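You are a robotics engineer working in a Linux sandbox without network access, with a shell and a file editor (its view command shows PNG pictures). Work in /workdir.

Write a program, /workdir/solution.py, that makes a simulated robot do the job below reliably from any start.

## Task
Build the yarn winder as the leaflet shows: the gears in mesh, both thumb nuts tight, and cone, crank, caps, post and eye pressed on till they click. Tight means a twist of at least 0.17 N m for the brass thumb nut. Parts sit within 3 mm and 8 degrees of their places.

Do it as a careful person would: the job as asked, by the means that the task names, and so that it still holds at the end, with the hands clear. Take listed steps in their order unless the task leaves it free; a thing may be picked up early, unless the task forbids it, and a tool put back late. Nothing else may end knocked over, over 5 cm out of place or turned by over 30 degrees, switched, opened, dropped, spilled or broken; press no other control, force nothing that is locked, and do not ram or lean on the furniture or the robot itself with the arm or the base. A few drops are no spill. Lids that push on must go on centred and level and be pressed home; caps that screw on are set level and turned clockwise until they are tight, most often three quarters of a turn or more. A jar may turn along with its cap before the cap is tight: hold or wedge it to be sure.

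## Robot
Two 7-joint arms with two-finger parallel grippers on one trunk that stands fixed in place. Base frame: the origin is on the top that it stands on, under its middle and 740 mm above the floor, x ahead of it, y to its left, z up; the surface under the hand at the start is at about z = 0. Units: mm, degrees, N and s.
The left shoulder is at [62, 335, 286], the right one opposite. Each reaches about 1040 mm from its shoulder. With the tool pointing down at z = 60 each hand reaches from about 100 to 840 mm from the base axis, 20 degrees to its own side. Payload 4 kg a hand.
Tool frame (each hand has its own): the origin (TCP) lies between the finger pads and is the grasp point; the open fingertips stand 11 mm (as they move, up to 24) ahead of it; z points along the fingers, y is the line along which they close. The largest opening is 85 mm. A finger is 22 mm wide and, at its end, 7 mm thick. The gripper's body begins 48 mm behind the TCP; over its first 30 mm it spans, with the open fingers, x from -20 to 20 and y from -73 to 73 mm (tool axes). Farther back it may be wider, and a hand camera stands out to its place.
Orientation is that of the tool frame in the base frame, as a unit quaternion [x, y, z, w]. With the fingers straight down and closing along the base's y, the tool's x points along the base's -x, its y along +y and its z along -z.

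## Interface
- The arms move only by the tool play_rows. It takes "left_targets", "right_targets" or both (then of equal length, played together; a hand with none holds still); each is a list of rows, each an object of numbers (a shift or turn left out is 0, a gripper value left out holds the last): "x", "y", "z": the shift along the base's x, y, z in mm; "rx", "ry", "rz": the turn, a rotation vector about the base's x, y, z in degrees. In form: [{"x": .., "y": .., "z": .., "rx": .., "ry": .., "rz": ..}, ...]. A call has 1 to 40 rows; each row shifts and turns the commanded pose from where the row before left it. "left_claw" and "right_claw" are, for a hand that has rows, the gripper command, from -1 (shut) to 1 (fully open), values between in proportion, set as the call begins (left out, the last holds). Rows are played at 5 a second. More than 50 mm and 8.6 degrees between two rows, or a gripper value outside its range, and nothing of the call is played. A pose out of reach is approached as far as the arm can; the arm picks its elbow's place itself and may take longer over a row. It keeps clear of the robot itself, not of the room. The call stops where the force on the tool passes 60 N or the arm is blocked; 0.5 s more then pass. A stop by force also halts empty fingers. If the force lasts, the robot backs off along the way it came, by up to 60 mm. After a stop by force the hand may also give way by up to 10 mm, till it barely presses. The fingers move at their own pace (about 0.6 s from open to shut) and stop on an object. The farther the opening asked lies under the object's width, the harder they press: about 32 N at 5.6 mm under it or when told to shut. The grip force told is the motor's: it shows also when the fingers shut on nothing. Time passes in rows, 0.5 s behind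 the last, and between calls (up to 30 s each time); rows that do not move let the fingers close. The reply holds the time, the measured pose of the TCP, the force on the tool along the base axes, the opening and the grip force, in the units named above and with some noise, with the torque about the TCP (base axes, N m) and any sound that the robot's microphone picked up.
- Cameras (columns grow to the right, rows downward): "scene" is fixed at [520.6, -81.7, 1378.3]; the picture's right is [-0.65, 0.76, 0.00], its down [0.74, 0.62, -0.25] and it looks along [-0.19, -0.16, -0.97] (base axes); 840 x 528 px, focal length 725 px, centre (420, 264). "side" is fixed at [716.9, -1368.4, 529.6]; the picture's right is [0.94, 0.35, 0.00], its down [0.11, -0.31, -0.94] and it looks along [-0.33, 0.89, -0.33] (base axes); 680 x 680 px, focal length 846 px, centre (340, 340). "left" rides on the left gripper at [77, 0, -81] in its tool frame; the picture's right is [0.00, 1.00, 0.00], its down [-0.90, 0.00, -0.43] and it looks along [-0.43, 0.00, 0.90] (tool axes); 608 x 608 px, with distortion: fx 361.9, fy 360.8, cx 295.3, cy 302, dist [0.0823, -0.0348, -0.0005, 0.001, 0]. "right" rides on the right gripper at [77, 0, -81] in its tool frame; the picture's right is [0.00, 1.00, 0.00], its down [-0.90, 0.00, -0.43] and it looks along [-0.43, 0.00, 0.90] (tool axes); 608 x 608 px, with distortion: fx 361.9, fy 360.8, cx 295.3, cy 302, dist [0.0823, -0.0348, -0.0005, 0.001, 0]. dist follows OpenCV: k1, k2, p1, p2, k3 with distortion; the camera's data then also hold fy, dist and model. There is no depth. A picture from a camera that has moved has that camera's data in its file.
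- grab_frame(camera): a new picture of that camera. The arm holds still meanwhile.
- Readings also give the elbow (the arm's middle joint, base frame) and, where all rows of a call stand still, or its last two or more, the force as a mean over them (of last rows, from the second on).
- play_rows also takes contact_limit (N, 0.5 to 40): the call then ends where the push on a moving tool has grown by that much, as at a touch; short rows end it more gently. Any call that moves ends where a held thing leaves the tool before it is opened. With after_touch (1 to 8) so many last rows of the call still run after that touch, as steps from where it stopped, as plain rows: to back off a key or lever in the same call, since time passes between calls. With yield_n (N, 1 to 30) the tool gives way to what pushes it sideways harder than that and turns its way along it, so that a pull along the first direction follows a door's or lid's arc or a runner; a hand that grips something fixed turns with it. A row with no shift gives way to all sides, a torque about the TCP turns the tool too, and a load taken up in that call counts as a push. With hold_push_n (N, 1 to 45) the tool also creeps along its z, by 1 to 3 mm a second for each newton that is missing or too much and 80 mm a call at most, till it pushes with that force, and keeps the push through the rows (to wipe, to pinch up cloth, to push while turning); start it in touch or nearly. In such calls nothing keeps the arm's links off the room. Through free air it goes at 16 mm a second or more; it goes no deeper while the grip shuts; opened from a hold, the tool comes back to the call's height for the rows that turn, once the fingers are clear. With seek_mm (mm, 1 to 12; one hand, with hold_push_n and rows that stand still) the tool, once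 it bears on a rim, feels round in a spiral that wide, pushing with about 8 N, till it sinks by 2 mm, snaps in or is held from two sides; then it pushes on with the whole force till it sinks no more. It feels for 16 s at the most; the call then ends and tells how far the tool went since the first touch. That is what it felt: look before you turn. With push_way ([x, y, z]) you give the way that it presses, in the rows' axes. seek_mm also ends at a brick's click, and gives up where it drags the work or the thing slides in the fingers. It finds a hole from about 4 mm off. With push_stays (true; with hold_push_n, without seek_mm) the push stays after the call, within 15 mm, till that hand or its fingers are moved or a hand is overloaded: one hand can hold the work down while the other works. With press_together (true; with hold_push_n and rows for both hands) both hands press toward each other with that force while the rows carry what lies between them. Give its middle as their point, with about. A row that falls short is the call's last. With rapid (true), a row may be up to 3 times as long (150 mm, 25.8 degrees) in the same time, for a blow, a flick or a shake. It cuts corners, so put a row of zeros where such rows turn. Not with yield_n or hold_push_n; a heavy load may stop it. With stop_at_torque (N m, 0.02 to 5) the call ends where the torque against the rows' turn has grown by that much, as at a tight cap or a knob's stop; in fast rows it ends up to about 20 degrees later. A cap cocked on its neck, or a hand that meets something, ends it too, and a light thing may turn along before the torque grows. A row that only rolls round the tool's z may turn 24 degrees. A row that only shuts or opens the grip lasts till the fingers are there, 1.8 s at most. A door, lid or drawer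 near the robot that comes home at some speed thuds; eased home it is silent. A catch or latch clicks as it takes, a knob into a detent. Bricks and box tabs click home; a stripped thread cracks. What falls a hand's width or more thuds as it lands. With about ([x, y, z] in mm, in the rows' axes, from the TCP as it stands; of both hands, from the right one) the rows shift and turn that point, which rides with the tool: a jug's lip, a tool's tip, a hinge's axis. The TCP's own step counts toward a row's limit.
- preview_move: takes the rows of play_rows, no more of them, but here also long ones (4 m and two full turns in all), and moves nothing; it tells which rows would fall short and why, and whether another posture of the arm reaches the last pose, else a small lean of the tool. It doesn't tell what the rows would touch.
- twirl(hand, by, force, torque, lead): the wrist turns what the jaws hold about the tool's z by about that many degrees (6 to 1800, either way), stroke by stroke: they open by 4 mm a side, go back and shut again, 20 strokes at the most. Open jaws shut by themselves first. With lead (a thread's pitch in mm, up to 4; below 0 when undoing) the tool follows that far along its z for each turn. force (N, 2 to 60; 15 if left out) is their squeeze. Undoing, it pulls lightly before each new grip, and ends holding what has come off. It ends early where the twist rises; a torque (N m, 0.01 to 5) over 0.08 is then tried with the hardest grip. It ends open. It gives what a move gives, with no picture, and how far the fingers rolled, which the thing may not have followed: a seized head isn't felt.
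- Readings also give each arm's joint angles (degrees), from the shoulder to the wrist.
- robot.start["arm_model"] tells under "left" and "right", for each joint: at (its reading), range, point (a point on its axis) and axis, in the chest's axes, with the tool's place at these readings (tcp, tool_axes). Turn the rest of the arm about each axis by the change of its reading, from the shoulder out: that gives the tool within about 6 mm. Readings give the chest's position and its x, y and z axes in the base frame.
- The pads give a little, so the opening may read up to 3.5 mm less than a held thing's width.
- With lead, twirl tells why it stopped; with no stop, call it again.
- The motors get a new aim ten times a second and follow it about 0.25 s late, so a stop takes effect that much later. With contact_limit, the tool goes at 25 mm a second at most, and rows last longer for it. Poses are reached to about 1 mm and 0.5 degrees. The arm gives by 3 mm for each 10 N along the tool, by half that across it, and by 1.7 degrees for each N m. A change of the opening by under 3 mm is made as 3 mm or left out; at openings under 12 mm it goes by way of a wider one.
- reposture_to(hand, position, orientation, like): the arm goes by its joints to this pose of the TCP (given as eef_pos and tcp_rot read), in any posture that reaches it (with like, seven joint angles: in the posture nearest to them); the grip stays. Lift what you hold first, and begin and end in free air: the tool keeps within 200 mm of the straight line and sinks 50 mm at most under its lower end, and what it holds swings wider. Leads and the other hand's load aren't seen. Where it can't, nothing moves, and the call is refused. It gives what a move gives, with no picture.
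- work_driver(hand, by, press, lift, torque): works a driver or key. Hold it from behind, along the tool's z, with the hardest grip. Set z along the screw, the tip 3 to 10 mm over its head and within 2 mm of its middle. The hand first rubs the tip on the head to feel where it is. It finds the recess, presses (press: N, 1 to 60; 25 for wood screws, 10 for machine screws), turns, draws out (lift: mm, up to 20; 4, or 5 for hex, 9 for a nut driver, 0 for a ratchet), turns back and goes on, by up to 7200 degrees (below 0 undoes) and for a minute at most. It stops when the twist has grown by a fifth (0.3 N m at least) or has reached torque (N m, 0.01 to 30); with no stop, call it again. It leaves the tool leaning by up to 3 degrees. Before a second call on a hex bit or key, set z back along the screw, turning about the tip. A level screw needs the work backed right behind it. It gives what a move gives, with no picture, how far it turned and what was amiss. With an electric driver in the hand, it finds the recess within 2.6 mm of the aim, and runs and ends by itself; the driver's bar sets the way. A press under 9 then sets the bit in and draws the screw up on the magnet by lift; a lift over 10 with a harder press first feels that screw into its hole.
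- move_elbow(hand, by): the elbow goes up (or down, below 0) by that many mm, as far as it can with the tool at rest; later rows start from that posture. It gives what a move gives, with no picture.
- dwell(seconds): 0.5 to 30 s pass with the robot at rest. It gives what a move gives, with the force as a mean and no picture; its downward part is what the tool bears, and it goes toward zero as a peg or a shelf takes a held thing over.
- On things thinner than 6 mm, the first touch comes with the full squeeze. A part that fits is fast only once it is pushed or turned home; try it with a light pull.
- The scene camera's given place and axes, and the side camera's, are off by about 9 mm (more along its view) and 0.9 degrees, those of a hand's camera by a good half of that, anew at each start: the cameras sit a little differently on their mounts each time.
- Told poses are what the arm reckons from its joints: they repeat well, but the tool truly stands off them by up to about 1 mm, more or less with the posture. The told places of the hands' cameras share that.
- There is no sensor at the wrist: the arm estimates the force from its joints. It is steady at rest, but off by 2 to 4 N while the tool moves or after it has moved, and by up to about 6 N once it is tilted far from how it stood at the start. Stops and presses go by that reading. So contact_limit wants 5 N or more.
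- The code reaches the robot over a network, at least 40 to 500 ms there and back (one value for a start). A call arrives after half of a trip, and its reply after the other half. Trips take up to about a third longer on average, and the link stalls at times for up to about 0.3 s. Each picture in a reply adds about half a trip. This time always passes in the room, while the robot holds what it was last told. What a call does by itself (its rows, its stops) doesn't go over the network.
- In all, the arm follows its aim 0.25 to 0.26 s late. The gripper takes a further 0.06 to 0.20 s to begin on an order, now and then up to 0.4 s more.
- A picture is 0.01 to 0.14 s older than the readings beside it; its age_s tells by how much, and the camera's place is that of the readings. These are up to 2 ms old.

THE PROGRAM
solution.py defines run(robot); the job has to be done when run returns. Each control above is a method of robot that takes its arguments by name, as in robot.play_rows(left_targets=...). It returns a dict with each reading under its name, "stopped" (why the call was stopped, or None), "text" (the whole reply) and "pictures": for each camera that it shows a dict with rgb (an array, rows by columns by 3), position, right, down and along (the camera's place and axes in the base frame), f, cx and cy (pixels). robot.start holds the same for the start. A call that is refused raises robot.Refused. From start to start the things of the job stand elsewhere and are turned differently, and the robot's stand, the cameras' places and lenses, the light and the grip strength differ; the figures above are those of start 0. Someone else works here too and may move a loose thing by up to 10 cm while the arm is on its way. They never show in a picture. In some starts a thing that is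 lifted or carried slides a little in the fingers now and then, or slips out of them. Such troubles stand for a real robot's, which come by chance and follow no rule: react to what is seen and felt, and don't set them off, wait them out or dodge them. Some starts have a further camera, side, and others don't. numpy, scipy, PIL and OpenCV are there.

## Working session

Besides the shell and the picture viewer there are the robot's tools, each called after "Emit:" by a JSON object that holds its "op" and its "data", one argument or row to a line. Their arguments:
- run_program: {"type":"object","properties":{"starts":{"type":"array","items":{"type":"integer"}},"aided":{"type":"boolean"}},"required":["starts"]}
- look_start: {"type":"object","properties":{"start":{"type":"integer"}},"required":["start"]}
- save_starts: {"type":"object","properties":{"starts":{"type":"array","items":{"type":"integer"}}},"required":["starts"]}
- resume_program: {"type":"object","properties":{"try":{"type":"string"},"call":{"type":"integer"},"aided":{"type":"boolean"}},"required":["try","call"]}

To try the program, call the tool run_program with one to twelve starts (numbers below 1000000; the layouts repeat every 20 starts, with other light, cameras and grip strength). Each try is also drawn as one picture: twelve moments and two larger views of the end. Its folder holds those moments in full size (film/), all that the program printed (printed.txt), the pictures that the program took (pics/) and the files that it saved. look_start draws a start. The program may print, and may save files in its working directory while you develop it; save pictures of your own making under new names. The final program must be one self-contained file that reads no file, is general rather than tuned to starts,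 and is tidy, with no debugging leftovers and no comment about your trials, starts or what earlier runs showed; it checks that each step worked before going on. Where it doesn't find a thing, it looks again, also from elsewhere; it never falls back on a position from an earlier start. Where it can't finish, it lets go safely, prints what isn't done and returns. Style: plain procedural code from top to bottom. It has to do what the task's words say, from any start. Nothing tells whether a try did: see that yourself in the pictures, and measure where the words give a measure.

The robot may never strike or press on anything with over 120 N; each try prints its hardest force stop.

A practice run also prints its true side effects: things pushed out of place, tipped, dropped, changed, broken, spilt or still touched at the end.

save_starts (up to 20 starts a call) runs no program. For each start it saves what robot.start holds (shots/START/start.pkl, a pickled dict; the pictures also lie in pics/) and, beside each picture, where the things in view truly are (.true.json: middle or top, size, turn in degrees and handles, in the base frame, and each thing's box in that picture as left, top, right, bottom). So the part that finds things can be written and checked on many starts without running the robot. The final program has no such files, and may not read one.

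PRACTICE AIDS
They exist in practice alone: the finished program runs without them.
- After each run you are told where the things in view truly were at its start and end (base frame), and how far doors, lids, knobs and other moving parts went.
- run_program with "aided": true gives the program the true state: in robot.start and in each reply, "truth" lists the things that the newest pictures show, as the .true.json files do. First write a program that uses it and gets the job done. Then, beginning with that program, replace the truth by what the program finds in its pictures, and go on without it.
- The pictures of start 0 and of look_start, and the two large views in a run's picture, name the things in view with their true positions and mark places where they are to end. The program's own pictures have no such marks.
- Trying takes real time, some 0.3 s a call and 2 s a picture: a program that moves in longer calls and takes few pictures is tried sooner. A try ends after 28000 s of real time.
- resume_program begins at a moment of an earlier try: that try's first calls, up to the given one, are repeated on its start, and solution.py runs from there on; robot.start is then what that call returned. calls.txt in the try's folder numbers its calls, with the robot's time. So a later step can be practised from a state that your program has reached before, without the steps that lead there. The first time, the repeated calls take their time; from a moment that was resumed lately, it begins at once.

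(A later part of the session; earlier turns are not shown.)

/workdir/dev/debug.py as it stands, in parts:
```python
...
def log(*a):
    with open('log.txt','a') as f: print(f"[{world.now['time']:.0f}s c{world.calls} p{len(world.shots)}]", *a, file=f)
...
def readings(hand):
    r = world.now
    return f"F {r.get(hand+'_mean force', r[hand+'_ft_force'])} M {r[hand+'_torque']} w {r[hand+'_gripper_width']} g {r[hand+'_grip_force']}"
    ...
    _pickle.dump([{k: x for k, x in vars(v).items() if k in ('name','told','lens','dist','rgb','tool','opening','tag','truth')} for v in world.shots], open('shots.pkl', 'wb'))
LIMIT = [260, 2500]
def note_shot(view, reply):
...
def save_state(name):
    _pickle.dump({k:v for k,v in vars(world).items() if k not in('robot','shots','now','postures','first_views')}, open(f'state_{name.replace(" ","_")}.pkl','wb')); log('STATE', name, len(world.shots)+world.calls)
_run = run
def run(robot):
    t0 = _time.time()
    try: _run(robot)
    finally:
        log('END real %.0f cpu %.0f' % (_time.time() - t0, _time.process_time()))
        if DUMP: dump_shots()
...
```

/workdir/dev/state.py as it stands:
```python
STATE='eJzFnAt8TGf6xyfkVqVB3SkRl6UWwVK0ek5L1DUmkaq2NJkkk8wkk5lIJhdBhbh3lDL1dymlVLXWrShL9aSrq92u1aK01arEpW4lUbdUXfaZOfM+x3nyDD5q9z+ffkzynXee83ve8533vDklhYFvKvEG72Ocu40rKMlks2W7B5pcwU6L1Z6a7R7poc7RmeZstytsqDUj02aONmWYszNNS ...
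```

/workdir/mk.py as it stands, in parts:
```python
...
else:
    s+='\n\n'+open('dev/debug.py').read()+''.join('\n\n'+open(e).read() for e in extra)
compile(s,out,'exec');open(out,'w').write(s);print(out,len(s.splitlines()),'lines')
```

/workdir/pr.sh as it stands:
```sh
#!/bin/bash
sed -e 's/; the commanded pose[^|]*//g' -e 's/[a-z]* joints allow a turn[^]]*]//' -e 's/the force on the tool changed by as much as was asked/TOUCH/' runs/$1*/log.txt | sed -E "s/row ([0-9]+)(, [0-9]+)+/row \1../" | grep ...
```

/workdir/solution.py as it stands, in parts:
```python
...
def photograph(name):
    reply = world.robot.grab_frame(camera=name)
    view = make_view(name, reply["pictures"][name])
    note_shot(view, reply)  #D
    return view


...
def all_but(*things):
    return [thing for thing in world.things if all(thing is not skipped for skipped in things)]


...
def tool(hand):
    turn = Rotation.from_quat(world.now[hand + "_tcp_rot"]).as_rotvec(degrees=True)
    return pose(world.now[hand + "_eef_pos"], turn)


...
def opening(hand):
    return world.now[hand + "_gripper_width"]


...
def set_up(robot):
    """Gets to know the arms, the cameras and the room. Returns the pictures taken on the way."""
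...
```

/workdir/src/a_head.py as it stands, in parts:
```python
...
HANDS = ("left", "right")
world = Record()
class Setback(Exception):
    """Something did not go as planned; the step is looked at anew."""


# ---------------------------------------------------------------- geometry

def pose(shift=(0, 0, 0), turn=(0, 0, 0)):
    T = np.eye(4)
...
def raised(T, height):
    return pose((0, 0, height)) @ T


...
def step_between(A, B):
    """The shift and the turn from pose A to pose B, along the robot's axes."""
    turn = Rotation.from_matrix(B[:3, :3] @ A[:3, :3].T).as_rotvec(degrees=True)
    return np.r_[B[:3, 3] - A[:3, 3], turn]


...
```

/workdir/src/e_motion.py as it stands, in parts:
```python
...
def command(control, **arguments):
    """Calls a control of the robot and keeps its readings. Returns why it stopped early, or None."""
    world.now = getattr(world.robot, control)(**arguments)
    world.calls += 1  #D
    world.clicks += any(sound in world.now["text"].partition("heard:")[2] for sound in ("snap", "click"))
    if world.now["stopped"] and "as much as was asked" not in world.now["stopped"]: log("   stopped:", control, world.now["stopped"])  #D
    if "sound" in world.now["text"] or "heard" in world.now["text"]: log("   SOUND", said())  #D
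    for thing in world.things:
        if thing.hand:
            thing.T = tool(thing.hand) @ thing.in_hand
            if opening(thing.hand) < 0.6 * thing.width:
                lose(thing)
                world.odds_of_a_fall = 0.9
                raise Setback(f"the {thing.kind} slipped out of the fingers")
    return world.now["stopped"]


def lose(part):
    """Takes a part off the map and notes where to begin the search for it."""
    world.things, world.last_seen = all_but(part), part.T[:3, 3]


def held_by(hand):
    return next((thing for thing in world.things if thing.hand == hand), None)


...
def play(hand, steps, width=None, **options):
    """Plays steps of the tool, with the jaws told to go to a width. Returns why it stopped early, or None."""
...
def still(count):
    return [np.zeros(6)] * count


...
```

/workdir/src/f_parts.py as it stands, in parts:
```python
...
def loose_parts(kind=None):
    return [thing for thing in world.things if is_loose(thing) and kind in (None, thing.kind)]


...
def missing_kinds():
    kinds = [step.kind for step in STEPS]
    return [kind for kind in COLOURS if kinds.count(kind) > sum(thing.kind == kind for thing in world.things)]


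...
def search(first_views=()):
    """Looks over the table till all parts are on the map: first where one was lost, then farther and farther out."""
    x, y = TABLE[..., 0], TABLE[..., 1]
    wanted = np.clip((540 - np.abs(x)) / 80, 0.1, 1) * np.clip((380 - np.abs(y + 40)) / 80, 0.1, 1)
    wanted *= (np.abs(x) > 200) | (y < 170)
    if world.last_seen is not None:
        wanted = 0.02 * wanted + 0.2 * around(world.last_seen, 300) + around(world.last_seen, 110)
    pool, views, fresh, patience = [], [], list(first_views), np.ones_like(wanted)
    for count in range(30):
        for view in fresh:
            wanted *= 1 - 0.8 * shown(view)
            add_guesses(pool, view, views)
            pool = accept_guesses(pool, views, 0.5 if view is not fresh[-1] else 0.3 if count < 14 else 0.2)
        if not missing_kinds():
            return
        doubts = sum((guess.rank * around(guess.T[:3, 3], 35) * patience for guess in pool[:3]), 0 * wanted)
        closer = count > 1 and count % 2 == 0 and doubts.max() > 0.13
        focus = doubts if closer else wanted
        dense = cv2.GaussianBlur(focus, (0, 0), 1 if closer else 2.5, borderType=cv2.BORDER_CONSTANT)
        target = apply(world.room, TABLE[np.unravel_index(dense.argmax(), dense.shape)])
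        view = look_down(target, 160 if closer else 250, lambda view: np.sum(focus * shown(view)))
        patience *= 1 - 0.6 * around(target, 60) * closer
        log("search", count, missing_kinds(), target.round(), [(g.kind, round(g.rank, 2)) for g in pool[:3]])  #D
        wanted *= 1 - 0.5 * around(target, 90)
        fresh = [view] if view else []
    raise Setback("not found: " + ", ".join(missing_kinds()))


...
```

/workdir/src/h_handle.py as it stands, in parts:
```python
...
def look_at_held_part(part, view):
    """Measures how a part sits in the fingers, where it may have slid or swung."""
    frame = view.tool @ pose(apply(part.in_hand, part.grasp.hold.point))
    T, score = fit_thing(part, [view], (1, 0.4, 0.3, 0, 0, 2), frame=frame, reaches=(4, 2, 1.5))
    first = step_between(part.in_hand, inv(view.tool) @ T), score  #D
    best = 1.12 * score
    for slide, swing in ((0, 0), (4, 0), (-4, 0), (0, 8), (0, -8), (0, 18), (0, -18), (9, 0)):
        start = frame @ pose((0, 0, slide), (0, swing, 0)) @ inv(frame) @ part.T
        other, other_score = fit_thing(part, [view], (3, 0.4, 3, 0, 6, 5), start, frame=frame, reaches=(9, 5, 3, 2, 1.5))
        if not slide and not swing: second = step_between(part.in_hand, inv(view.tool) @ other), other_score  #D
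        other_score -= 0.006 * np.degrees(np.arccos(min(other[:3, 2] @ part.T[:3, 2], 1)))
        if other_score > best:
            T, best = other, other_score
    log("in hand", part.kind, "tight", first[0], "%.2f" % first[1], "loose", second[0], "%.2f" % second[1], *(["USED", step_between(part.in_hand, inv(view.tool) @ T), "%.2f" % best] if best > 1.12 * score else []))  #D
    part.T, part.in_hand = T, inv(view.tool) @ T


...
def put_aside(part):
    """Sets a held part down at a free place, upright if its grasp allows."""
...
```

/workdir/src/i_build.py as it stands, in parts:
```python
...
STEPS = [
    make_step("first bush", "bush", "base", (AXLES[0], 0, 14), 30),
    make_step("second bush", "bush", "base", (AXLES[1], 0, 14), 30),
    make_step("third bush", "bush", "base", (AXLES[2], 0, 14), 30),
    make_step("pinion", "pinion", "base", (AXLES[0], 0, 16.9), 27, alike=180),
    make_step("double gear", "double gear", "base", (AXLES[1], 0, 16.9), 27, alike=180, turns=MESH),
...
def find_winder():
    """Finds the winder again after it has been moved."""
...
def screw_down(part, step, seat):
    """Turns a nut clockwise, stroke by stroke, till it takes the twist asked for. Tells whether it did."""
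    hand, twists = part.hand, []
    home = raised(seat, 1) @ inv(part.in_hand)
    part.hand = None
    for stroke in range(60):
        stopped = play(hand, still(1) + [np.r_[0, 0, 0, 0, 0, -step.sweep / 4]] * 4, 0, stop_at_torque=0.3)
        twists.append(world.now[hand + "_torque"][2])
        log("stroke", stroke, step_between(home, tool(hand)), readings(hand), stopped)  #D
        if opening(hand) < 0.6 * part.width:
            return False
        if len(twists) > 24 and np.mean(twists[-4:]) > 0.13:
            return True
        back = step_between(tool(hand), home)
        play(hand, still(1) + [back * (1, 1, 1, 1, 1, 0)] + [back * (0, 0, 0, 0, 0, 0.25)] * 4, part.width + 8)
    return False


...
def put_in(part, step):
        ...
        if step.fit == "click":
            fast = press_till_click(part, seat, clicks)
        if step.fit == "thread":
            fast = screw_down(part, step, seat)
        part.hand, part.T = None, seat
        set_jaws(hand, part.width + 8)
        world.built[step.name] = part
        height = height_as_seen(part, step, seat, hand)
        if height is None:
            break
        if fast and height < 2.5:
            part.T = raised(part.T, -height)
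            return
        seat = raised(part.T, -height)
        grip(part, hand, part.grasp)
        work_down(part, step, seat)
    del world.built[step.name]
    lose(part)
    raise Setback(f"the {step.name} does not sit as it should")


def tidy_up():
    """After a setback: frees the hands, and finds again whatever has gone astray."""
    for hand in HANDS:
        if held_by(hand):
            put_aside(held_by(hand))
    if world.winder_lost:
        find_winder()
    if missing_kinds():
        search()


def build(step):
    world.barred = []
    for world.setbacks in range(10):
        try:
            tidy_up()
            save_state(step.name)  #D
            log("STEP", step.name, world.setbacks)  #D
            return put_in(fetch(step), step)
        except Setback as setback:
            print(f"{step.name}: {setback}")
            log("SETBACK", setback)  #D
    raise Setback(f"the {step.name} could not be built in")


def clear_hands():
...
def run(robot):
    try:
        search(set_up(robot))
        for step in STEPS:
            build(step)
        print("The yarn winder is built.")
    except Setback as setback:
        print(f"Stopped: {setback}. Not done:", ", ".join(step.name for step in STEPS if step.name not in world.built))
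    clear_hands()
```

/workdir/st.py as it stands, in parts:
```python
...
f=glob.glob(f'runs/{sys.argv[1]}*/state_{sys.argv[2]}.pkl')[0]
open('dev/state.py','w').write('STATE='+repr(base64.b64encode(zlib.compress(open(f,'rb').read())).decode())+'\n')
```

```bash
cd /workdir && W=200 ./pr.sh 022 | grep -v "stroke\|stopped: play_rows stopped in row . (right hand): the torque" | awk '/STEP first nut/{f=1} f' | head -40; echo; W=170 ./pr.sh 022 | awk '/STEP first nut/{exit} 1' | cut -c1-170 | head -150
```

```text
[459s c143 p38] STEP first nut 0
[468s c145 p39] look nut [ 0.03 -0.05 -0.12  0.    0.    0.  ] fit 0.90 share 1.01 score 0.57
[474s c148 p39] grip nut right tilt 0 [-0.12  0.38  0.81  0.19  0.17  0.08] F [0.95, 0.67, 1.34] M [-0.07, 0.05, 0.09] w 24.8 g 33.0
[483s c151 p40] in hand nut tight [-0.85  0.64 -0.13 -0.    0.   -0.04] 0.67 loose [-0.9   0.63 -0.19  0.   -0.45 -0.37] 0.68
[483s c151 p40] winder [ 0.11 -0.52  0.    0.    0.    0.1 ] 0.58
[485s c152 p40] hover [-0.21  0.29 14.9  -0.04  0.14  0.11] F [1.9, -0.8, 1.0] M [0.09, 0.25, 0.12] w 24.8 g 33.0
[487s c153 p40] lower [ 0.32 -0.48  6.2   0.22 -0.12  0.06] F [0.7, -0.2, 2.8] M [-0.24, 0.1, 0.01] w 24.8 g 32.8
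[761s c275 p41] winder [-0.43  1.65  0.    0.    0.    0.18] 0.69
[761s c275 p41] check nut [0.   0.   0.04 0.   0.   0.  ] 0.75 [([54.0, 68.0], -33.0, 0)]
[767s c277 p41] grip nut right tilt 0 [-0.62 -0.11 -0.37  0.1   0.2  -0.09] F [-1.41, -0.26, 1.88] M [-0.12, -0.08, 0.0] w 24.8 g 33.0
[768s c278 p41] lower [-0.48 -0.35  0.05 -0.    0.   -0.  ] F [-4.8, -2.4, 6.1] M [-0.1, -0.13, -0.01] w 24.8 g 32.8
[1027s c400 p42] winder [-0.42  0.96  0.    0.    0.   -0.36] 0.68
[1027s c400 p42] check nut [0.  0.  0.1 0.  0.  0. ] 0.73 [([54.0, 68.0], -35.0, 0)]
[1032s c402 p42] grip nut right tilt 0 [-0.68  0.13 -0.42 -0.46  0.36 -0.04] F [-1.63, 0.16, 2.88] M [-0.29, -0.09, 0.06] w 24.8 g 32.6
[1034s c403 p42] lower [-0.52 -0.38  0.1   0.    0.    0.15] F [-0.6, 1.0, 2.2] M [-0.21, -0.07, 0.07] w 24.8 g 33.0
[1288s c525 p43] winder [ 0.02  0.96  0.    0.    0.   -0.31] 0.67
[1288s c525 p43] check nut [0.   0.   0.12 0.   0.   0.  ] 0.73 [([54.0, 68.0], -34.0, 0)]
[1293s c527 p43] grip nut right tilt 0 [-0.24 -0.54  0.16 -0.15  0.21  0.27] F [-1.45, 1.03, 2.18] M [-0.27, -0.25, 0.04] w 24.8 g 33.1
[1294s c528 p43] lower [-0.47 -0.35  0.12 -0.    0.    0.  ] F [-0.7, 1.5, 2.4] M [-0.3, -0.19, 0.01] w 24.8 g 33.3
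[1294s c528 p43] SETBACK the first nut does not sit as it should
[1301s c530 p44] search 0 ['nut'] [370. -29.   6.] []
[1307s c532 p45] search 1 ['nut'] [370. -54.   6.] []
[1314s c534 p46] search 2 ['nut'] [595. -28.   6.] []
[1321s c536 p47] search 3 ['nut'] [ 596. -128.    6.] []
[1329s c538 p48] search 4 ['nut'] [595.  97.   6.] []
[1336s c540 p49] search 5 ['nut'] [70. 70.  6.] []
[1341s c542 p50] search 6 ['nut'] [ 246. -354.    6.] []
[1346s c544 p51] search 7 ['nut'] [ 596. -128.    6.] []
[1351s c546 p52] search 8 ['nut'] [595. -28.   6.] []
[1354s c548 p53] search 9 ['nut'] [ 596. -203.    6.] []
[1361s c550 p54] search 10 ['nut'] [419. 321.   6.] []
[1367s c552 p55] search 11 ['nut'] [  46. -305.    6.] []
[1374s c554 p56] search 12 ['nut'] [595. -28.   6.] []
[1380s c556 p57] search 13 ['nut'] [-5. -5.  6.] []
[1385s c558 p58] search 14 ['nut'] [ 596. -153.    6.] []
[1393s c560 p59] search 15 ['nut'] [ 69. 345.   6.] []
[1406s c563 p60] search 16 ['nut'] [570.  22.   6.] []
[1418s c566 p61] search 17 ['nut'] [  46. -355.    6.] []
[1425s c568 p62] search 18 ['nut'] [ 497. -553.    6.] []
[1431s c570 p63] search 19 ['nut'] [620. -78.   6.] []

[0s c0 p0] base spotted 0.97929233 (388.0,-112.0,0.0) yaw -90.0 lean 0.0
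[18s c4 p1] calib view right (405.1,-96.3,134.9) yaw 30.1 lean 160.0 fill 0.98 [-20.  12.   0.   0.   0.   0.]
[26s c6 p2] calib view right (386.8,-117.3,135.4) yaw 149.9 lean 179.8 fill 0.98 [ 0. -8.  0.  0.  0.  0.]
[38s c8 p3] calib view right (373.1,-23.4,135.3) yaw -89.9 lean 155.1 fill 0.99 [8. 0. 0. 0. 0. 0.]
[38s c8 p3] fit base right 3 [-5.57  4.29 -0.05  0.    0.    0.19] [4.51 0.86 9.23 0.47 0.   0.43] 0.75
[60s c12 p4] calib view left (445.6,-67.5,135.1) yaw -150.0 lean 154.9 fill 0.97 [ 1.57 -0.29  0.05  0.    0.   -3.19]
[69s c14 p5] calib view left (394.5,-97.3,135.0) yaw -0.0 lean 160.0 fill 0.98 [ 1.57 -0.29  0.05  0.    0.   -0.19]
[74s c16 p6] calib view left (334.4,-27.7,135.2) yaw -60.2 lean 154.8 fill 0.99 [ 1.57 -4.29  0.05  0.    0.   -0.19]
[74s c16 p6] fit base left 3 [ 0.73  1.17 -0.3   0.    0.    0.01] [ 0.66  0.09  4.68 -0.13  0.24 -0.46] 0.77
[74s c16 p6] leaflet (-20.0,157.0,0.0) yaw -2.0 lean 0.0 (-19.4,157.3,0.1) yaw -1.6 lean 0.0 0.83
[74s c16 p6] found grip (202.0,-174.1,-0.3) yaw 0.0 lean 0.0 rank 0.67 weight 2.6
[74s c16 p6] found green cap (329.3,47.1,-0.1) yaw 0.0 lean 0.0 rank 0.65 weight 4.2
[74s c16 p6] found spacer (175.8,-10.0,0.0) yaw 0.0 lean 0.0 rank 0.62 weight 1.6
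[74s c16 p6] found nut (438.0,-287.7,0.0) yaw 0.0 lean 0.0 rank 0.60 weight 1.1
[74s c16 p6] found bush (447.9,7.5,0.0) yaw 0.0 lean 0.0 rank 0.59 weight 6.0
[74s c16 p6] found bush (223.8,83.6,-0.1) yaw 0.0 lean 0.0 rank 0.43 weight 0.8
[74s c16 p6] found eye (172.0,-355.2,7.0) yaw -84.7 lean 90.0 rank 0.41 weight 0.8
[74s c16 p6] found spacer (340.0,-451.8,-0.1) yaw 0.0 lean 0.0 rank 0.39 weight 0.3
[108s c18 p7] search 0 ['bush', 'nut', 'pinion', 'platter', 'drive gear', 'crank', 'end cap', 'double gear', 'cone', 'bridge', 'post'] [469. 247.   6.] [('drive gear', np
[108s c18 p7] found platter (411.1,223.1,-0.1) yaw 0.0 lean 0.0 rank 0.60 weight 0.9
[108s c18 p7] found bush (333.3,182.4,-0.0) yaw 0.0 lean 0.0 rank 0.48 weight 0.8
[108s c18 p7] found pinion (465.7,102.8,-0.2) yaw -51.3 lean 0.0 rank 0.44 weight 1.1
[108s c18 p7] found cone (614.6,184.4,21.0) yaw -177.6 lean 95.7 rank 0.43 weight 0.7
[108s c18 p7] found double gear (158.4,109.5,-0.0) yaw -19.2 lean 0.0 rank 0.37 weight 0.5
[108s c18 p7] found post (500.4,195.9,-0.1) yaw -27.7 lean 0.0 rank 0.29 weight 0.8
[124s c20 p8] search 1 ['nut', 'drive gear', 'crank', 'end cap', 'bridge'] [ 472. -478.    6.] [('drive gear', np.float64(0.26)), ('end cap', np.float64(0.23)), ('end cap
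[124s c20 p8] found end cap (430.8,-446.4,-0.0) yaw 0.0 lean 0.0 rank 0.59 weight 0.9
[124s c20 p8] found crank (606.6,-353.2,13.1) yaw -45.4 lean 90.0 rank 0.53 weight 0.7
[124s c20 p8] found drive gear (345.6,-353.3,-0.5) yaw -3.9 lean 0.0 rank 0.49 weight 1.1
[124s c20 p8] found nut (501.4,-446.3,-0.1) yaw 0.0 lean 0.0 rank 0.46 weight 0.8
[135s c22 p9] search 2 ['bridge'] [ 495. -103.    6.] [('bridge', np.float64(0.16)), ('bridge', np.float64(0.16)), ('bridge', np.float64(0.16))]
[144s c24 p10] search 3 ['bridge'] [ 69. 195.   6.] [('bridge', np.float64(0.16)), ('bridge', np.float64(0.15)), ('bridge', np.float64(0.15))]
[159s c28 p11] search 4 ['bridge'] [ 496. -128.    6.] [('bridge', np.float64(0.16)), ('bridge', np.float64(0.15)), ('bridge', np.float64(0.15))]
[159s c28 p11] found bridge (486.3,-113.9,12.4) yaw -89.8 lean 0.0 rank 0.41 weight 7.9
[159s c28 p11] STATE first bush 39
[159s c28 p11] STEP first bush 0
[172s c30 p12] look bush [ 0.29 -0.31 -0.03  0.    0.    0.  ] fit 0.89 share 1.01 score 0.69
[178s c33 p12] grip bush left tilt 0 [ 0.61 -0.09  0.63  0.03  0.23  0.18] F [-0.87, -0.68, 0.33] M [0.17, -0.23, -0.06] w 12.7 g 33.1
[185s c36 p13] in hand bush tight [ 0.2   0.29  0.04 -0.   -0.   -0.01] 0.41 loose [-1.55  0.35  2.68  0.    0.78  0.12] 0.51 USED [-1.55  0.35  2.68  0.    0.78  0.12] 0
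[185s c36 p13] winder [-0.26 -0.15  0.    0.    0.   -0.04] 0.69
[187s c37 p13] hover [ 0.32 -0.36 32.69 -0.15 -0.08  0.18] F [-0.1, -1.2, 1.1] M [0.21, -0.15, -0.02] w 12.7 g 32.8
[189s c38 p13] lower [ 1.08 -0.61 27.39 -0.08 -0.17  0.18] F [-0.7, -1.9, 2.3] M [0.39, -0.21, -0.04] w 12.7 g 32.5
[195s c39 p13]    stopped: play_rows stopped in row 4 (left hand): it sank and bears again, or is held from two sides
[195s c39 p13] push 8 {'seek_mm': 3} [-0.98 -2.17 -2.61 -0.17 -0.24  0.18] F [-0.9, -1.12, 5.66] M [0.25, -0.29, 0.1] w 12.7 g 32.7 the left tool went since the first tou
[197s c41 p14] winder [0.07 0.06 0.   0.   0.   0.01] 0.66
[197s c41 p14] check bush [ 0.    0.   -0.67  0.    0.    0.  ] 0.68 [([14.0, 41.0], -165.0, 0)]
[197s c41 p14] STATE second bush 55
[197s c41 p14] STEP second bush 0
[209s c43 p15] look bush [-0.13  0.04 -0.05  0.    0.    0.  ] fit 0.88 share 1.01 score 0.68
[215s c46 p15] grip bush left tilt 0 [ 0.24 -0.2  -0.11 -0.04  0.11 -0.08] F [0.83, -1.58, 1.46] M [0.29, 0.09, -0.08] w 12.7 g 32.7
[222s c49 p16] in hand bush tight [ 0.18 -0.4   0.01  0.   -0.   -0.  ] 0.40 loose [-0.71 -0.45  1.59 -0.    0.82  0.06] 0.41
[222s c49 p16] winder [ 0.15 -0.31  0.    0.    0.    0.01] 0.69
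[224s c50 p16] hover [-0.38 -0.1  32.55  0.09 -0.07  0.13] F [-1.3, -0.8, 0.7] M [0.16, -0.33, -0.02] w 12.7 g 32.7
[227s c51 p16] lower [-0.18 -0.    0.25  0.09 -0.07  0.13] F [-2.7, -0.8, 6.3] M [0.45, -0.24, 0.08] w 12.7 g 33.2
[230s c53 p17] winder [-0.1 -0.   0.   0.   0.  -0. ] 0.66
[230s c53 p17] check bush [ 0.    0.   -0.78  0.    0.    0.  ] 0.62 [([14.0, 41.0], 59.0, 0)]
[230s c53 p17] STATE third bush 70
[230s c53 p17] STEP third bush 0
[236s c55 p18] look bush [-1.14  0.91 -0.02  0.    0.    0.  ] fit 0.90 share 1.01 score 0.67
[242s c58 p18] grip bush left tilt 0 [ 0.06  0.27  0.51  0.1   0.13 -0.07] F [-0.28, -1.25, 0.67] M [0.33, -0.14, 0.06] w 12.7 g 32.8
[247s c61 p19] in hand bush tight [-0.34 -0.09 -0.01 -0.    0.   -0.  ] 0.35 loose [-0.18 -0.63 -0.96 -0.   -1.04 -0.25] 0.40 USED [-0.18 -0.63 -0.96 -0.   -1.04 -0.25] 0
[247s c61 p19] winder [-0.13  0.23  0.    0.    0.   -0.03] 0.62
[249s c62 p19] hover [-0.11  0.44 32.31 -0.08 -0.05 -0.3 ] F [-2.5, -1.6, 1.1] M [0.28, -0.41, 0.05] w 12.7 g 33.1
[252s c63 p19] lower [-0.35 -0.41  1.31  0.01  0.03 -0.3 ] F [-1.5, -1.4, 3.6] M [0.33, -0.32, 0.01] w 12.7 g 32.8
[255s c65 p20] winder [-0.05 -0.37  0.    0.    0.    0.  ] 0.63
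[255s c65 p20] check bush [ 0.    0.   -0.54  0.    0.    0.  ] 0.71 [([14.0, 41.0], 63.0, 0)]
[255s c65 p20] STATE pinion 85
[255s c65 p20] STEP pinion 0
[260s c67 p21] look pinion [-0.68 -0.03 -0.03  0.    0.    0.31] fit 0.97 share 1.01 score 0.51
[267s c70 p21] grip pinion left tilt 0 [ 0.37 -0.52  0.   -0.05 -0.1   0.18] F [-0.82, -1.85, 0.66] M [0.35, -0.08, -0.07] w 20.0 g 32.5
[272s c73 p22] in hand pinion tight [-0.93 -0.99 -0.12  0.   -0.    0.37] 0.41 loose [-0.86 -1.04 -0.43  0.   -0.22 -0.16] 0.44
[272s c73 p22] winder [0.31 0.34 0.   0.   0.   0.01] 0.71
[274s c74 p22] hover [-0.26 -0.51 30.04 -0.14 -0.03 -0.06] F [-0.8, -0.6, 0.8] M [0.12, -0.19, 0.01] w 20.0 g 32.8
[276s c75 p22] lower [-0.27 -0.73 23.54 -0.06 -0.11 -0.22] F [-0.1, -2.3, -0.2] M [0.37, -0.05, -0.07] w 20.0 g 32.3
[285s c76 p22]    stopped: play_rows stopped in row 4 (left hand): it sank and bears again, or is held from two sides
[285s c76 p22] push 8 {'seek_mm': 3} [-1.28  0.06  0.46 -0.94 -1.17  0.1 ] F [-2.14, -0.77, 6.93] M [0.28, -0.24, 0.06] w 20.0 g 32.6 the left tool went since the first t
[288s c78 p23] winder [-0.64  0.43  0.    0.    0.    0.35] 0.75
[288s c78 p23] check pinion [ 0.    0.   -0.34  0.    0.   -0.03] 0.50 [([17.0, 82.0], 90.0, 0)]
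[288s c78 p23] STATE double gear 101
[288s c78 p23] STEP double gear 0
[295s c80 p24] look double gear [-0.82  0.15  0.01  0.    0.   -0.09] fit 0.85 share 1.01 score 0.48
[303s c83 p24] grip double gear left tilt 0 [-0.46  0.11 -0.6   0.04  0.23  0.24] F [-1.19, -2.04, 1.19] M [0.36, -0.25, 0.04] w 20.0 g 32.3
[310s c86 p25] in hand double gear tight [-0.93 -0.76 -0.06  0.    0.    0.19] 0.48 loose [-0.92 -0.77 -0.12  0.   -0.01  0.12] 0.48
[310s c86 p25] winder [-0.36  0.16  0.    0.    0.    0.  ] 0.71
[312s c87 p25] hover [ 0.17  0.83 30.2   0.31 -0.2   0.18] F [-0.8, -2.0, 1.4] M [0.31, -0.34, 0.12] w 20.0 g 33.1
[315s c88 p25] lower [ 0.09 -0.51  0.28 -0.1   0.04 -0.3 ] F [-1.2, 0.3, 5.3] M [0.33, -0.22, 0.02] w 20.0 g 33.3
[318s c90 p26] winder [ 0.3  -0.24  0.    0.    0.   -0.  ] 0.72
[318s c90 p26] check double gear [ 0.    0.   -0.72  0.    0.    0.28] 0.49 [([17.0, 54.0], -90.0, 0)]
[318s c90 p26] STATE drive gear 116
[318s c90 p26] STEP drive gear 0
[336s c94 p27] look drive gear [ 0.06 -0.27  0.17  0.    0.    0.03] fit 0.94 share 1.01 score 0.50
[342s c97 p27] grip drive gear right tilt 0 [ 0.9   0.17 -0.   -0.03 -0.36 -0.03] F [0.82, 0.12, 1.21] M [-0.14, -0.01, 0.03] w 19.6 g 32.6
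[349s c100 p28] in hand drive gear tight [-0.38  0.4  -0.46 -0.   -0.    0.14] 0.43 loose [-0.17  0.43 -0.93 -0.   -0.08  0.08] 0.45
[349s c100 p28] winder [-0.98 -0.67  0.    0.    0.   -0.14] 0.71
[352s c101 p28] hover [ 0.46 -1.05 29.99 -0.46  0.06  0.28] F [0.9, 0.9, 0.4] M [-0.08, -0.06, -0.04] w 19.6 g 32.9
[354s c102 p28] lower [ 0.08  0.06  0.58  0.05  0.04 -0.23] F [1.4, -0.5, 1.3] M [-0.19, -0.02, 0.01] w 19.6 g 33.9
[357s c104 p29] winder [ 0.25 -0.51  0.    0.    0.    0.06] 0.77
[357s c104 p29] check drive gear [ 0.    0.   -0.47  0.    0.   -0.19] 0.51 [([17.0, 82.0], 90.0, 0)]
[357s c104 p29] STATE first spacer 133
[357s c104 p29] STEP first spacer 0
[367s c106 p30] look spacer [-1.68  0.52  0.02  0.    0.    0.  ] fit 0.77 share 1.01 score 0.75
[373s c109 p30] grip spacer right tilt 0 [-1.02  0.07 -0.47  0.06 -0.15 -0.43] F [0.09, 0.37, 1.43] M [-0.08, -0.22, 0.0] w 16.0 g 32.8
[379s c112 p31] in hand spacer tight [-0.7  -0.39  0.04  0.   -0.    0.02] 0.55 loose [-1.06 -0.41  0.33  0.   -0.24 -0.13] 0.56
[379s c112 p31] winder [-0.14  0.9   0.    0.    0.    0.06] 0.80
[381s c113 p31] hover [ 0.76  0.37 55.43  0.22  0.15 -0.1 ] F [2.9, 0.6, -0.8] M [-0.1, 0.28, 0.01] w 16.0 g 33.0
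[383s c114 p31] lower [ 0.72  0.62 51.53  0.14  0.07 -0.02] F [-0.5, -0.6, -2.8] M [0.04, -0.19, -0.01] w 16.0 g 33.0
[390s c115 p31]    stopped: play_rows stopped in row 4 (right hand): it sank and bears again, or is held from two sides
[390s c115 p31] push 8 {'seek_mm': 3} [-0.03  0.08  0.23  0.22 -0.01  0.15] F [-0.11, 0.49, 5.16] M [-0.1, -0.02, -0.06] w 16.0 g 32.8 the right tool went since the first
[393s c117 p32] winder [ 0.04 -0.34  0.    0.    0.   -0.01] 0.78
[393s c117 p32] check spacer [ 0.    0.   -0.05  0.    0.    0.  ] 0.68 [([14.0, 46.0], -92.0, 0)]
[393s c117 p32] STATE second spacer 149
[393s c117 p32] STEP second spacer 0
[401s c119 p33] look spacer [-1.   -0.12 -0.07  0.    0.    0.  ] fit 0.92 share 1.01 score 0.82
[407s c122 p33] grip spacer right tilt 0 [-0.31 -0.18 -0.48 -0.04  0.11 -0.33] F [-0.08, -0.41, 1.24] M [0.02, -0.06, -0.04] w 16.0 g 33.0
[412s c125 p34] in hand spacer tight [-0.78  0.63  0.08 -0.   -0.    0.03] 0.40 loose [-2.04  0.55  2.08  0.    1.53  0.34] 0.53 USED [-2.03  0.57  2.09 -0.08  1.56  1.14
[412s c125 p34] winder [ 0.06 -0.77  0.    0.    0.    0.  ] 0.78
[414s c126 p34] hover [ 0.84  0.47 55.04  0.37  0.21 -0.18] F [0.4, -0.2, 0.6] M [0.0, -0.14, 0.08] w 16.0 g 33.3
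[416s c127 p34] lower [ 0.38  0.43 50.63  0.45  0.29 -0.18] F [0.4, -1.0, 3.2] M [0.13, -0.03, 0.08] w 16.0 g 33.0
[423s c128 p34]    stopped: play_rows stopped in row 4 (right hand): it sank and bears again, or is held from two sides
[423s c128 p34] push 8 {'seek_mm': 3} [-0.74 -1.72 -1.56  0.37  0.05 -0.01] F [0.16, 0.05, 4.62] M [-0.22, 0.04, 0.01] w 16.0 g 32.5 the right tool went since the first t
[426s c130 p35] winder [-0.3   0.03  0.    0.    0.   -0.15] 0.74
[426s c130 p35] check spacer [0.   0.   0.14 0.   0.   0.  ] 0.61 [([14.0, 46.0], -129.0, 0)]
[426s c130 p35] STATE bridge 165
[426s c130 p35] STEP bridge 0
[430s c132 p36] look bridge [ 0.08 -0.93 -0.54  0.    0.    0.01] fit 0.35 share 0.76 score 0.92
[437s c135 p36] grip bridge right tilt 0 [-0.4   0.67  0.09  0.08  0.08  0.11] F [0.09, -0.42, 1.4] M [-0.08, -0.17, -0.07] w 32.0 g 33.0
[440s c138 p37] in hand bridge tight [ 0.22  0.83 -0.34 -0.    0.   -0.02] 0.74 loose [ 0.21  0.83 -0.37 -0.    0.03 -0.02] 0.74
[440s c138 p37] winder [ 0.37 -0.51  0.    0.    0.    0.14] 0.78
[443s c139 p37] hover [-0.01  0.39 38.67 -0.08  0.08  0.08] F [1.1, 0.9, 0.5] M [-0.14, 0.03, 0.13] w 32.0 g 33.3
[446s c140 p37] lower [ 0.47  0.23  3.57  0.32 -0.16 -0.25] F [1.5, 0.7, 2.2] M [-0.06, 0.06, -0.04] w 32.0 g 32.7
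[456s c141 p37]    stopped: play_rows stopped in row 4 (right hand): it sank and bears again, or is held from two sides
[456s c141 p37] push 8 {'seek_mm': 3} [-2.02  1.47  0.37 -0.16 -0.16  0.89] F [0.66, -0.41, 7.75] M [0.13, -0.05, 0.01] w 32.0 g 32.9 the right tool went since the first 
[459s c143 p38] winder [-1.89  1.65  0.    0.    0.    0.02] 0.67
[459s c143 p38] check bridge [ 0.    0.    0.4   0.    0.   -0.11] 0.80 [([46.0, 54.0], -89.0, 0)]
[459s c143 p38] STATE first nut 181
```

```bash
cd /workdir && tail -1 runs/022*/log.txt; sed -n 178,184p runs/022*/calls.txt | cut -c1-160; ls runs/022*/ | head -80 | tr '\n' ' '; du -sh runs; df -h /workdir | tail -1
```

```text
[2958s c1015 p261] END real 2575 cpu 369
178 456.3 s play_rows
179 458.0 s play_rows
180 459.3 s play_rows
181 459.6 s grab_frame
182 462.6 s preview_move
183 468.0 s play_rows
184 468.4 s grab_frame
calls.txt film film.png log.txt o003_calib.jpg o006_calib.jpg o012_take_bush.jpg o013_line_bush.jpg o014_done_bush.jpg o015_take_bush.jpg o016_line_bush.jpg o017_done_bush.jpg o018_take_bush.jpg o019_line_bush.jpg o020_done_bush.jpg o021_take_pinion.jpg o022_line_pinion.jpg o023_done_pinion.jpg o024_take_double_gear.jpg o025_line_double_gear.jpg o026_done_double_gear.jpg o027_take_drive_gear.jpg o028_line_drive_gear.jpg o029_done_drive_gear.jpg o030_take_spacer.jpg o031_line_spacer.jpg o032_done_spacer.jpg o033_take_spacer.jpg o034_line_spacer.jpg o035_done_spacer.jpg o036_take_bridge.jpg o037_line_bridge.jpg o038_done_bridge.jpg o039_take_nut.jpg o040_line_nut.jpg o041_done_nut.jpg o042_done_nut.jpg o043_done_nut.jpg pics printed.txt shots.pkl solution.py state_bridge.pkl state_double_gear.pkl state_drive_gear.pkl state_first_bush.pkl state_first_nut.pkl state_first_spacer.pkl state_pinion.pkl state_second_bush.pkl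 state_second_spacer.pkl state_third_bush.pkl 1.6G	runs
/dev/vda        252G  3.5G   78G   5% /
```

```bash
cd /workdir && python3 - <<'EOF'
import re
def sub(path, old, new):
    s=open(path).read(); assert s.count(old)==1, (path, old, s.count(old)); open(path,'w').write(s.replace(old,new))
sub('src/a_head.py','''    """Something did not go as planned; the step is looked at anew."""
''','''    """Something did not go as planned; the step is looked at anew."""


class DeadEnd(Exception):
    """The job can't be finished."""
''')
sub('src/i_build.py','''    hand, twists = part.hand, []
    home = raised(seat, 1) @ inv(part.in_hand)
    part.hand = None
    for stroke in range(60):
        stopped = play(hand, still(1) + [np.r_[0, 0, 0, 0, 0, -step.sweep / 4]] * 4, 0, stop_at_torque=0.3)
        twists.append(world.now[hand + "_torque"][2])
        log("stroke", stroke, step_between(home, tool(hand)), readings(hand), stopped)  #D
        if opening(hand) < 0.6 * part.width:
            return False
        if len(twists) > 24 and np.mean(twists[-4:]) > 0.13:
            return True
''','''    hand, stops = part.hand, []
    home = raised(seat, 1) @ inv(part.in_hand)
    part.hand = None
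    for stroke in range(50):
        twist = 0.3 if stroke < 36 else 0.22
        stopped = play(hand, still(1) + [np.r_[0, 0, 0, 0, 0, -step.sweep / 4]] * 4, 0, stop_at_torque=twist)
        stops.append("torque" in (stopped or ""))
        if stroke % 10 == 0 or stroke > 28 or stopped: log("stroke", stroke, step_between(home, tool(hand)), readings(hand))  #D
        if opening(hand) < 0.6 * part.width:
            return False
        if sum(stops[-5:]) >= 3:
            return True
''')
sub('src/e_motion.py','''if world.now["stopped"] and "as much as was asked" not in world.now["stopped"]: log''','''if world.now["stopped"] and "as much as was asked" not in world.now["stopped"] and "amount asked" not in world.now["stopped"] and "bears again" not in world.now["stopped"]: log''')
sub('src/i_build.py','''    del world.built[step.name]
    lose(part)
    raise Setback(f"the {step.name} does not sit as it should")


def tidy_up():
    """After a setback: frees the hands, and finds again whatever has gone astray."""
    for hand in HANDS:
        if held_by(hand):
            put_aside(held_by(hand))
    if world.winder_lost:
        find_winder()
    if missing_kinds():
        search()
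''','''    raise DeadEnd(f"the {step.name} does not sit as it should")


def tidy_up(step):
    """After a setback: frees the hands, and finds again whatever has gone astray."""
    for hand in HANDS:
        if held_by(hand):
            put_aside(held_by(hand))
    if world.winder_lost:
        find_winder()
    if world.last_seen is not None:
        search()
    if not loose_parts(step.kind):
        world.things = all_but(*loose_parts())
        search()
    if not loose_parts(step.kind):
        raise DeadEnd(f"the {step.kind} was not found")
''')
sub('src/i_build.py','''        if height is None:
            break
''','''        if height is None:
            del world.built[step.name]
            lose(part)
            raise Setback(f"the {step.name} is not on its seat")
''')
sub('src/i_build.py','tidy_up()\n            save','tidy_up(step)\n            save')
sub('src/i_build.py','raise Setback(f"the {step.name} could not be built in")','raise DeadEnd(f"the {step.name} could not be built in")')
sub('src/i_build.py','''    except Setback as setback:
        print(f"Stopped: {setback}. Not done:", ", ".join(step.name for step in STEPS if step.name not in world.built))
''','''    except (Setback, DeadEnd) as reason:
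        print(f"Stopped: {reason}. Not done:", ", ".join(step.name for step in steps))
''')
sub('src/i_build.py','''    try:
        search(set_up(robot))
        for step in STEPS:
            build(step)
''','''    steps = list(STEPS)
    try:
        search(set_up(robot))
        while steps:
            build(steps[0])
            del steps[0]
''')
sub('src/f_parts.py','''        if not missing_kinds():
            return
''','''        if not missing_kinds():
            break
''')
sub('src/f_parts.py','''    raise Setback("not found: " + ", ".join(missing_kinds()))
''','''    world.last_seen = None
''')
sub('src/f_parts.py','''    if missing_kinds():
        raise Setback(f"the {missing_kinds()[0]} is not where it was")''','''    if world.last_seen is not None:
        raise Setback("a part is not where it was")''')
sub('src/f_parts.py','[(g.kind, round(g.rank, 2)) for g in pool[:3]]','[(g.kind, round(float(g.rank), 2)) for g in pool[:3]]')
sub('src/h_handle.py','    best = 1.12 * score\n','''    best = needed = score * (1.4 if norm(T[:3, 3] - part.T[:3, 3]) < 1.8 else 1.08)
''')
sub('src/h_handle.py','if best > 1.12 * score else','if best > needed else')
sub('dev/debug.py',"""    _pickle.dump({k:v for k,v in vars(world).items() if k not in('robot','shots','now','postures','first_views')}, open(f'state_{name.replace(" ","_")}.pkl','wb')); log('STATE', name, len(world.shots)+world.calls)""",
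"""    d = {k:v for k,v in vars(world).items() if k not in('robot','shots','now','postures','first_views')}
    d['first_views'] = {n: Record(**{k: x for k, x in vars(v).items() if k in ('name','told','lens','dist','size','clear','tool','opening')}) for n, v in world.first_views.items()}
    d['count'] = len(world.shots) + world.calls
    _pickle.dump(d, open(f'state_{name.replace(" ","_")}_{world.setbacks}.pkl','wb'))""")
sub('src/i_build.py','log("STEP", step.name, world.setbacks)','log("STEP", step.name, world.setbacks, "call", len(world.shots) + world.calls)')
EOF
cat > rs.py <<'EOF'
# usage: rs.py statefile firststep [laststep]  -> solution.py that resumes there
import sys,base64,zlib,subprocess
data=base64.b64encode(zlib.compress(open(sys.argv[1],'rb').read())).decode()
last=sys.argv[3] if len(sys.argv)>3 else 'eye'
open('dev/state.py','w').write(f'''STATE="{data}"
def _run(robot):
    import base64, zlib
    vars(world).update(_pickle.loads(zlib.decompress(base64.b64decode(STATE))))
    world.robot, world.now, world.shots, world.postures = robot, robot.start, [], {{}}
    world.calls = vars(world).get('count', 0)
    if 'first_views' not in vars(world): world.first_views = {{h: photograph(h) for h in HANDS}}; world.last_seen = None
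    names = [s.name for s in STEPS]
    try:
        for step in STEPS[names.index({sys.argv[2]!r}):names.index({last!r}) + 1]: build(step)
    except DeadEnd as e: log('DEAD END', e)
    clear_hands()
''')
subprocess.run(['python3','mk.py','dev/state.py'])
EOF
sed -i 's/LIMIT = \[260, 2500\]/LIMIT = [170, 2500]/' dev/debug.py
python3 rs.py runs/022_start3/state_first_nut.pkl "first nut"
```

```text
solution.py 1917 lines
```

Emit:
{"op": "resume_program", "data": {
  "try": "022",
  "call": 181,
  "aided": true
}}

```text
refused: try: one of 020_start4, 020_start5, 020_start1, 020_start2, 021_start2, 021_start9, 021_start17, 021_start7, 021_start18, 021_start8, 021_start30, 022_start3
```

Emit:
{"op": "resume_program", "data": {
  "try": "022_start3",
  "call": 181,
  "aided": true
}}

```text
start 3: the program ran to its end; ended at 1247 s after 357 calls; force stops 0; side effects: none; picture: runs/023_start3/film.png
truly, at the start (base frame, mm): brass bush middle [447.0, 6.0, 14.0], turned 105.0 degrees; brass bush middle [332.0, 182.0, 14.0], turned 28.0 degrees; brass bush middle [222.0, 84.0, 14.0], turned -12.0 degrees; blue pinion middle [464.0, 102.0, 33.0], turned 129.0 degrees; white double gear middle [157.0, 109.0, 19.0], turned 161.0 degrees; green drive gear middle [346.0, -354.0, 33.0], turned -4.0 degrees; black spacer middle [175.0, -10.0, 16.0], turned -176.0 degrees; black spacer middle [339.0, -452.0, 16.0], turned -48.0 degrees; grey bridge plate middle [486.0, -115.0, 16.0], turned -90.0 degrees; white crank grip middle [202.0, -174.0, 12.0], turned -114.0 degrees; blue platter middle [410.0, 222.0, 14.0], turned -130.0 degrees; brass thumb nut middle [501.0, -447.0, 7.0], turned -179.0 degrees; brass thumb nut middle [437.0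, -289.0, 7.0], turned 140.0 degrees; purple crank middle [600.0, -381.0, 12.0], turned -45.0 degrees; black end cap middle [431.0, -447.0, 7.0], turned 44.0 degrees; white yarn cone middle [575.0, 181.0, 17.0], turned -178.0 degrees
truly, at the end (base frame, mm): brass bush middle [367.0, -71.0, 28.0], turned -168.0 degrees; brass bush middle [367.0, -109.0, 28.0], turned 64.0 degrees; brass bush middle [367.0, -152.0, 28.0], turned 56.0 degrees; blue pinion middle [367.0, -71.0, 50.0], turned 77.0 degrees; white double gear middle [368.0, -109.0, 36.0], turned -80.0 degrees; green drive gear middle [367.0, -152.0, 50.0], turned 84.0 degrees; black spacer middle [367.0, -193.0, 30.0], turned -130.0 degrees; black spacer middle [367.0, -40.0, 30.0], turned -93.0 degrees; grey bridge plate middle [367.0, -116.0, 50.0], turned -90.0 degrees; white crank grip middle [370.0, -118.0, 97.0], turned -178.0 degrees; blue platter middle [367.0, -71.0, 86.0], turned 169.0 degrees; brass thumb nut middle [368.0, -40.0, 61.0], turned -33.0 degrees; brass thumb nut middle [367.0, -194.0, 61.0], turned -105.0 degrees; purple crank middle [369.0, -137.0, 95.0], turned 84.0 degrees; black end cap middle [259.0, 47.0, 7.0], turned -157.0 degrees; white yarn cone middle [367.0, -71.0, 122.0], turned 110.0 degrees
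```

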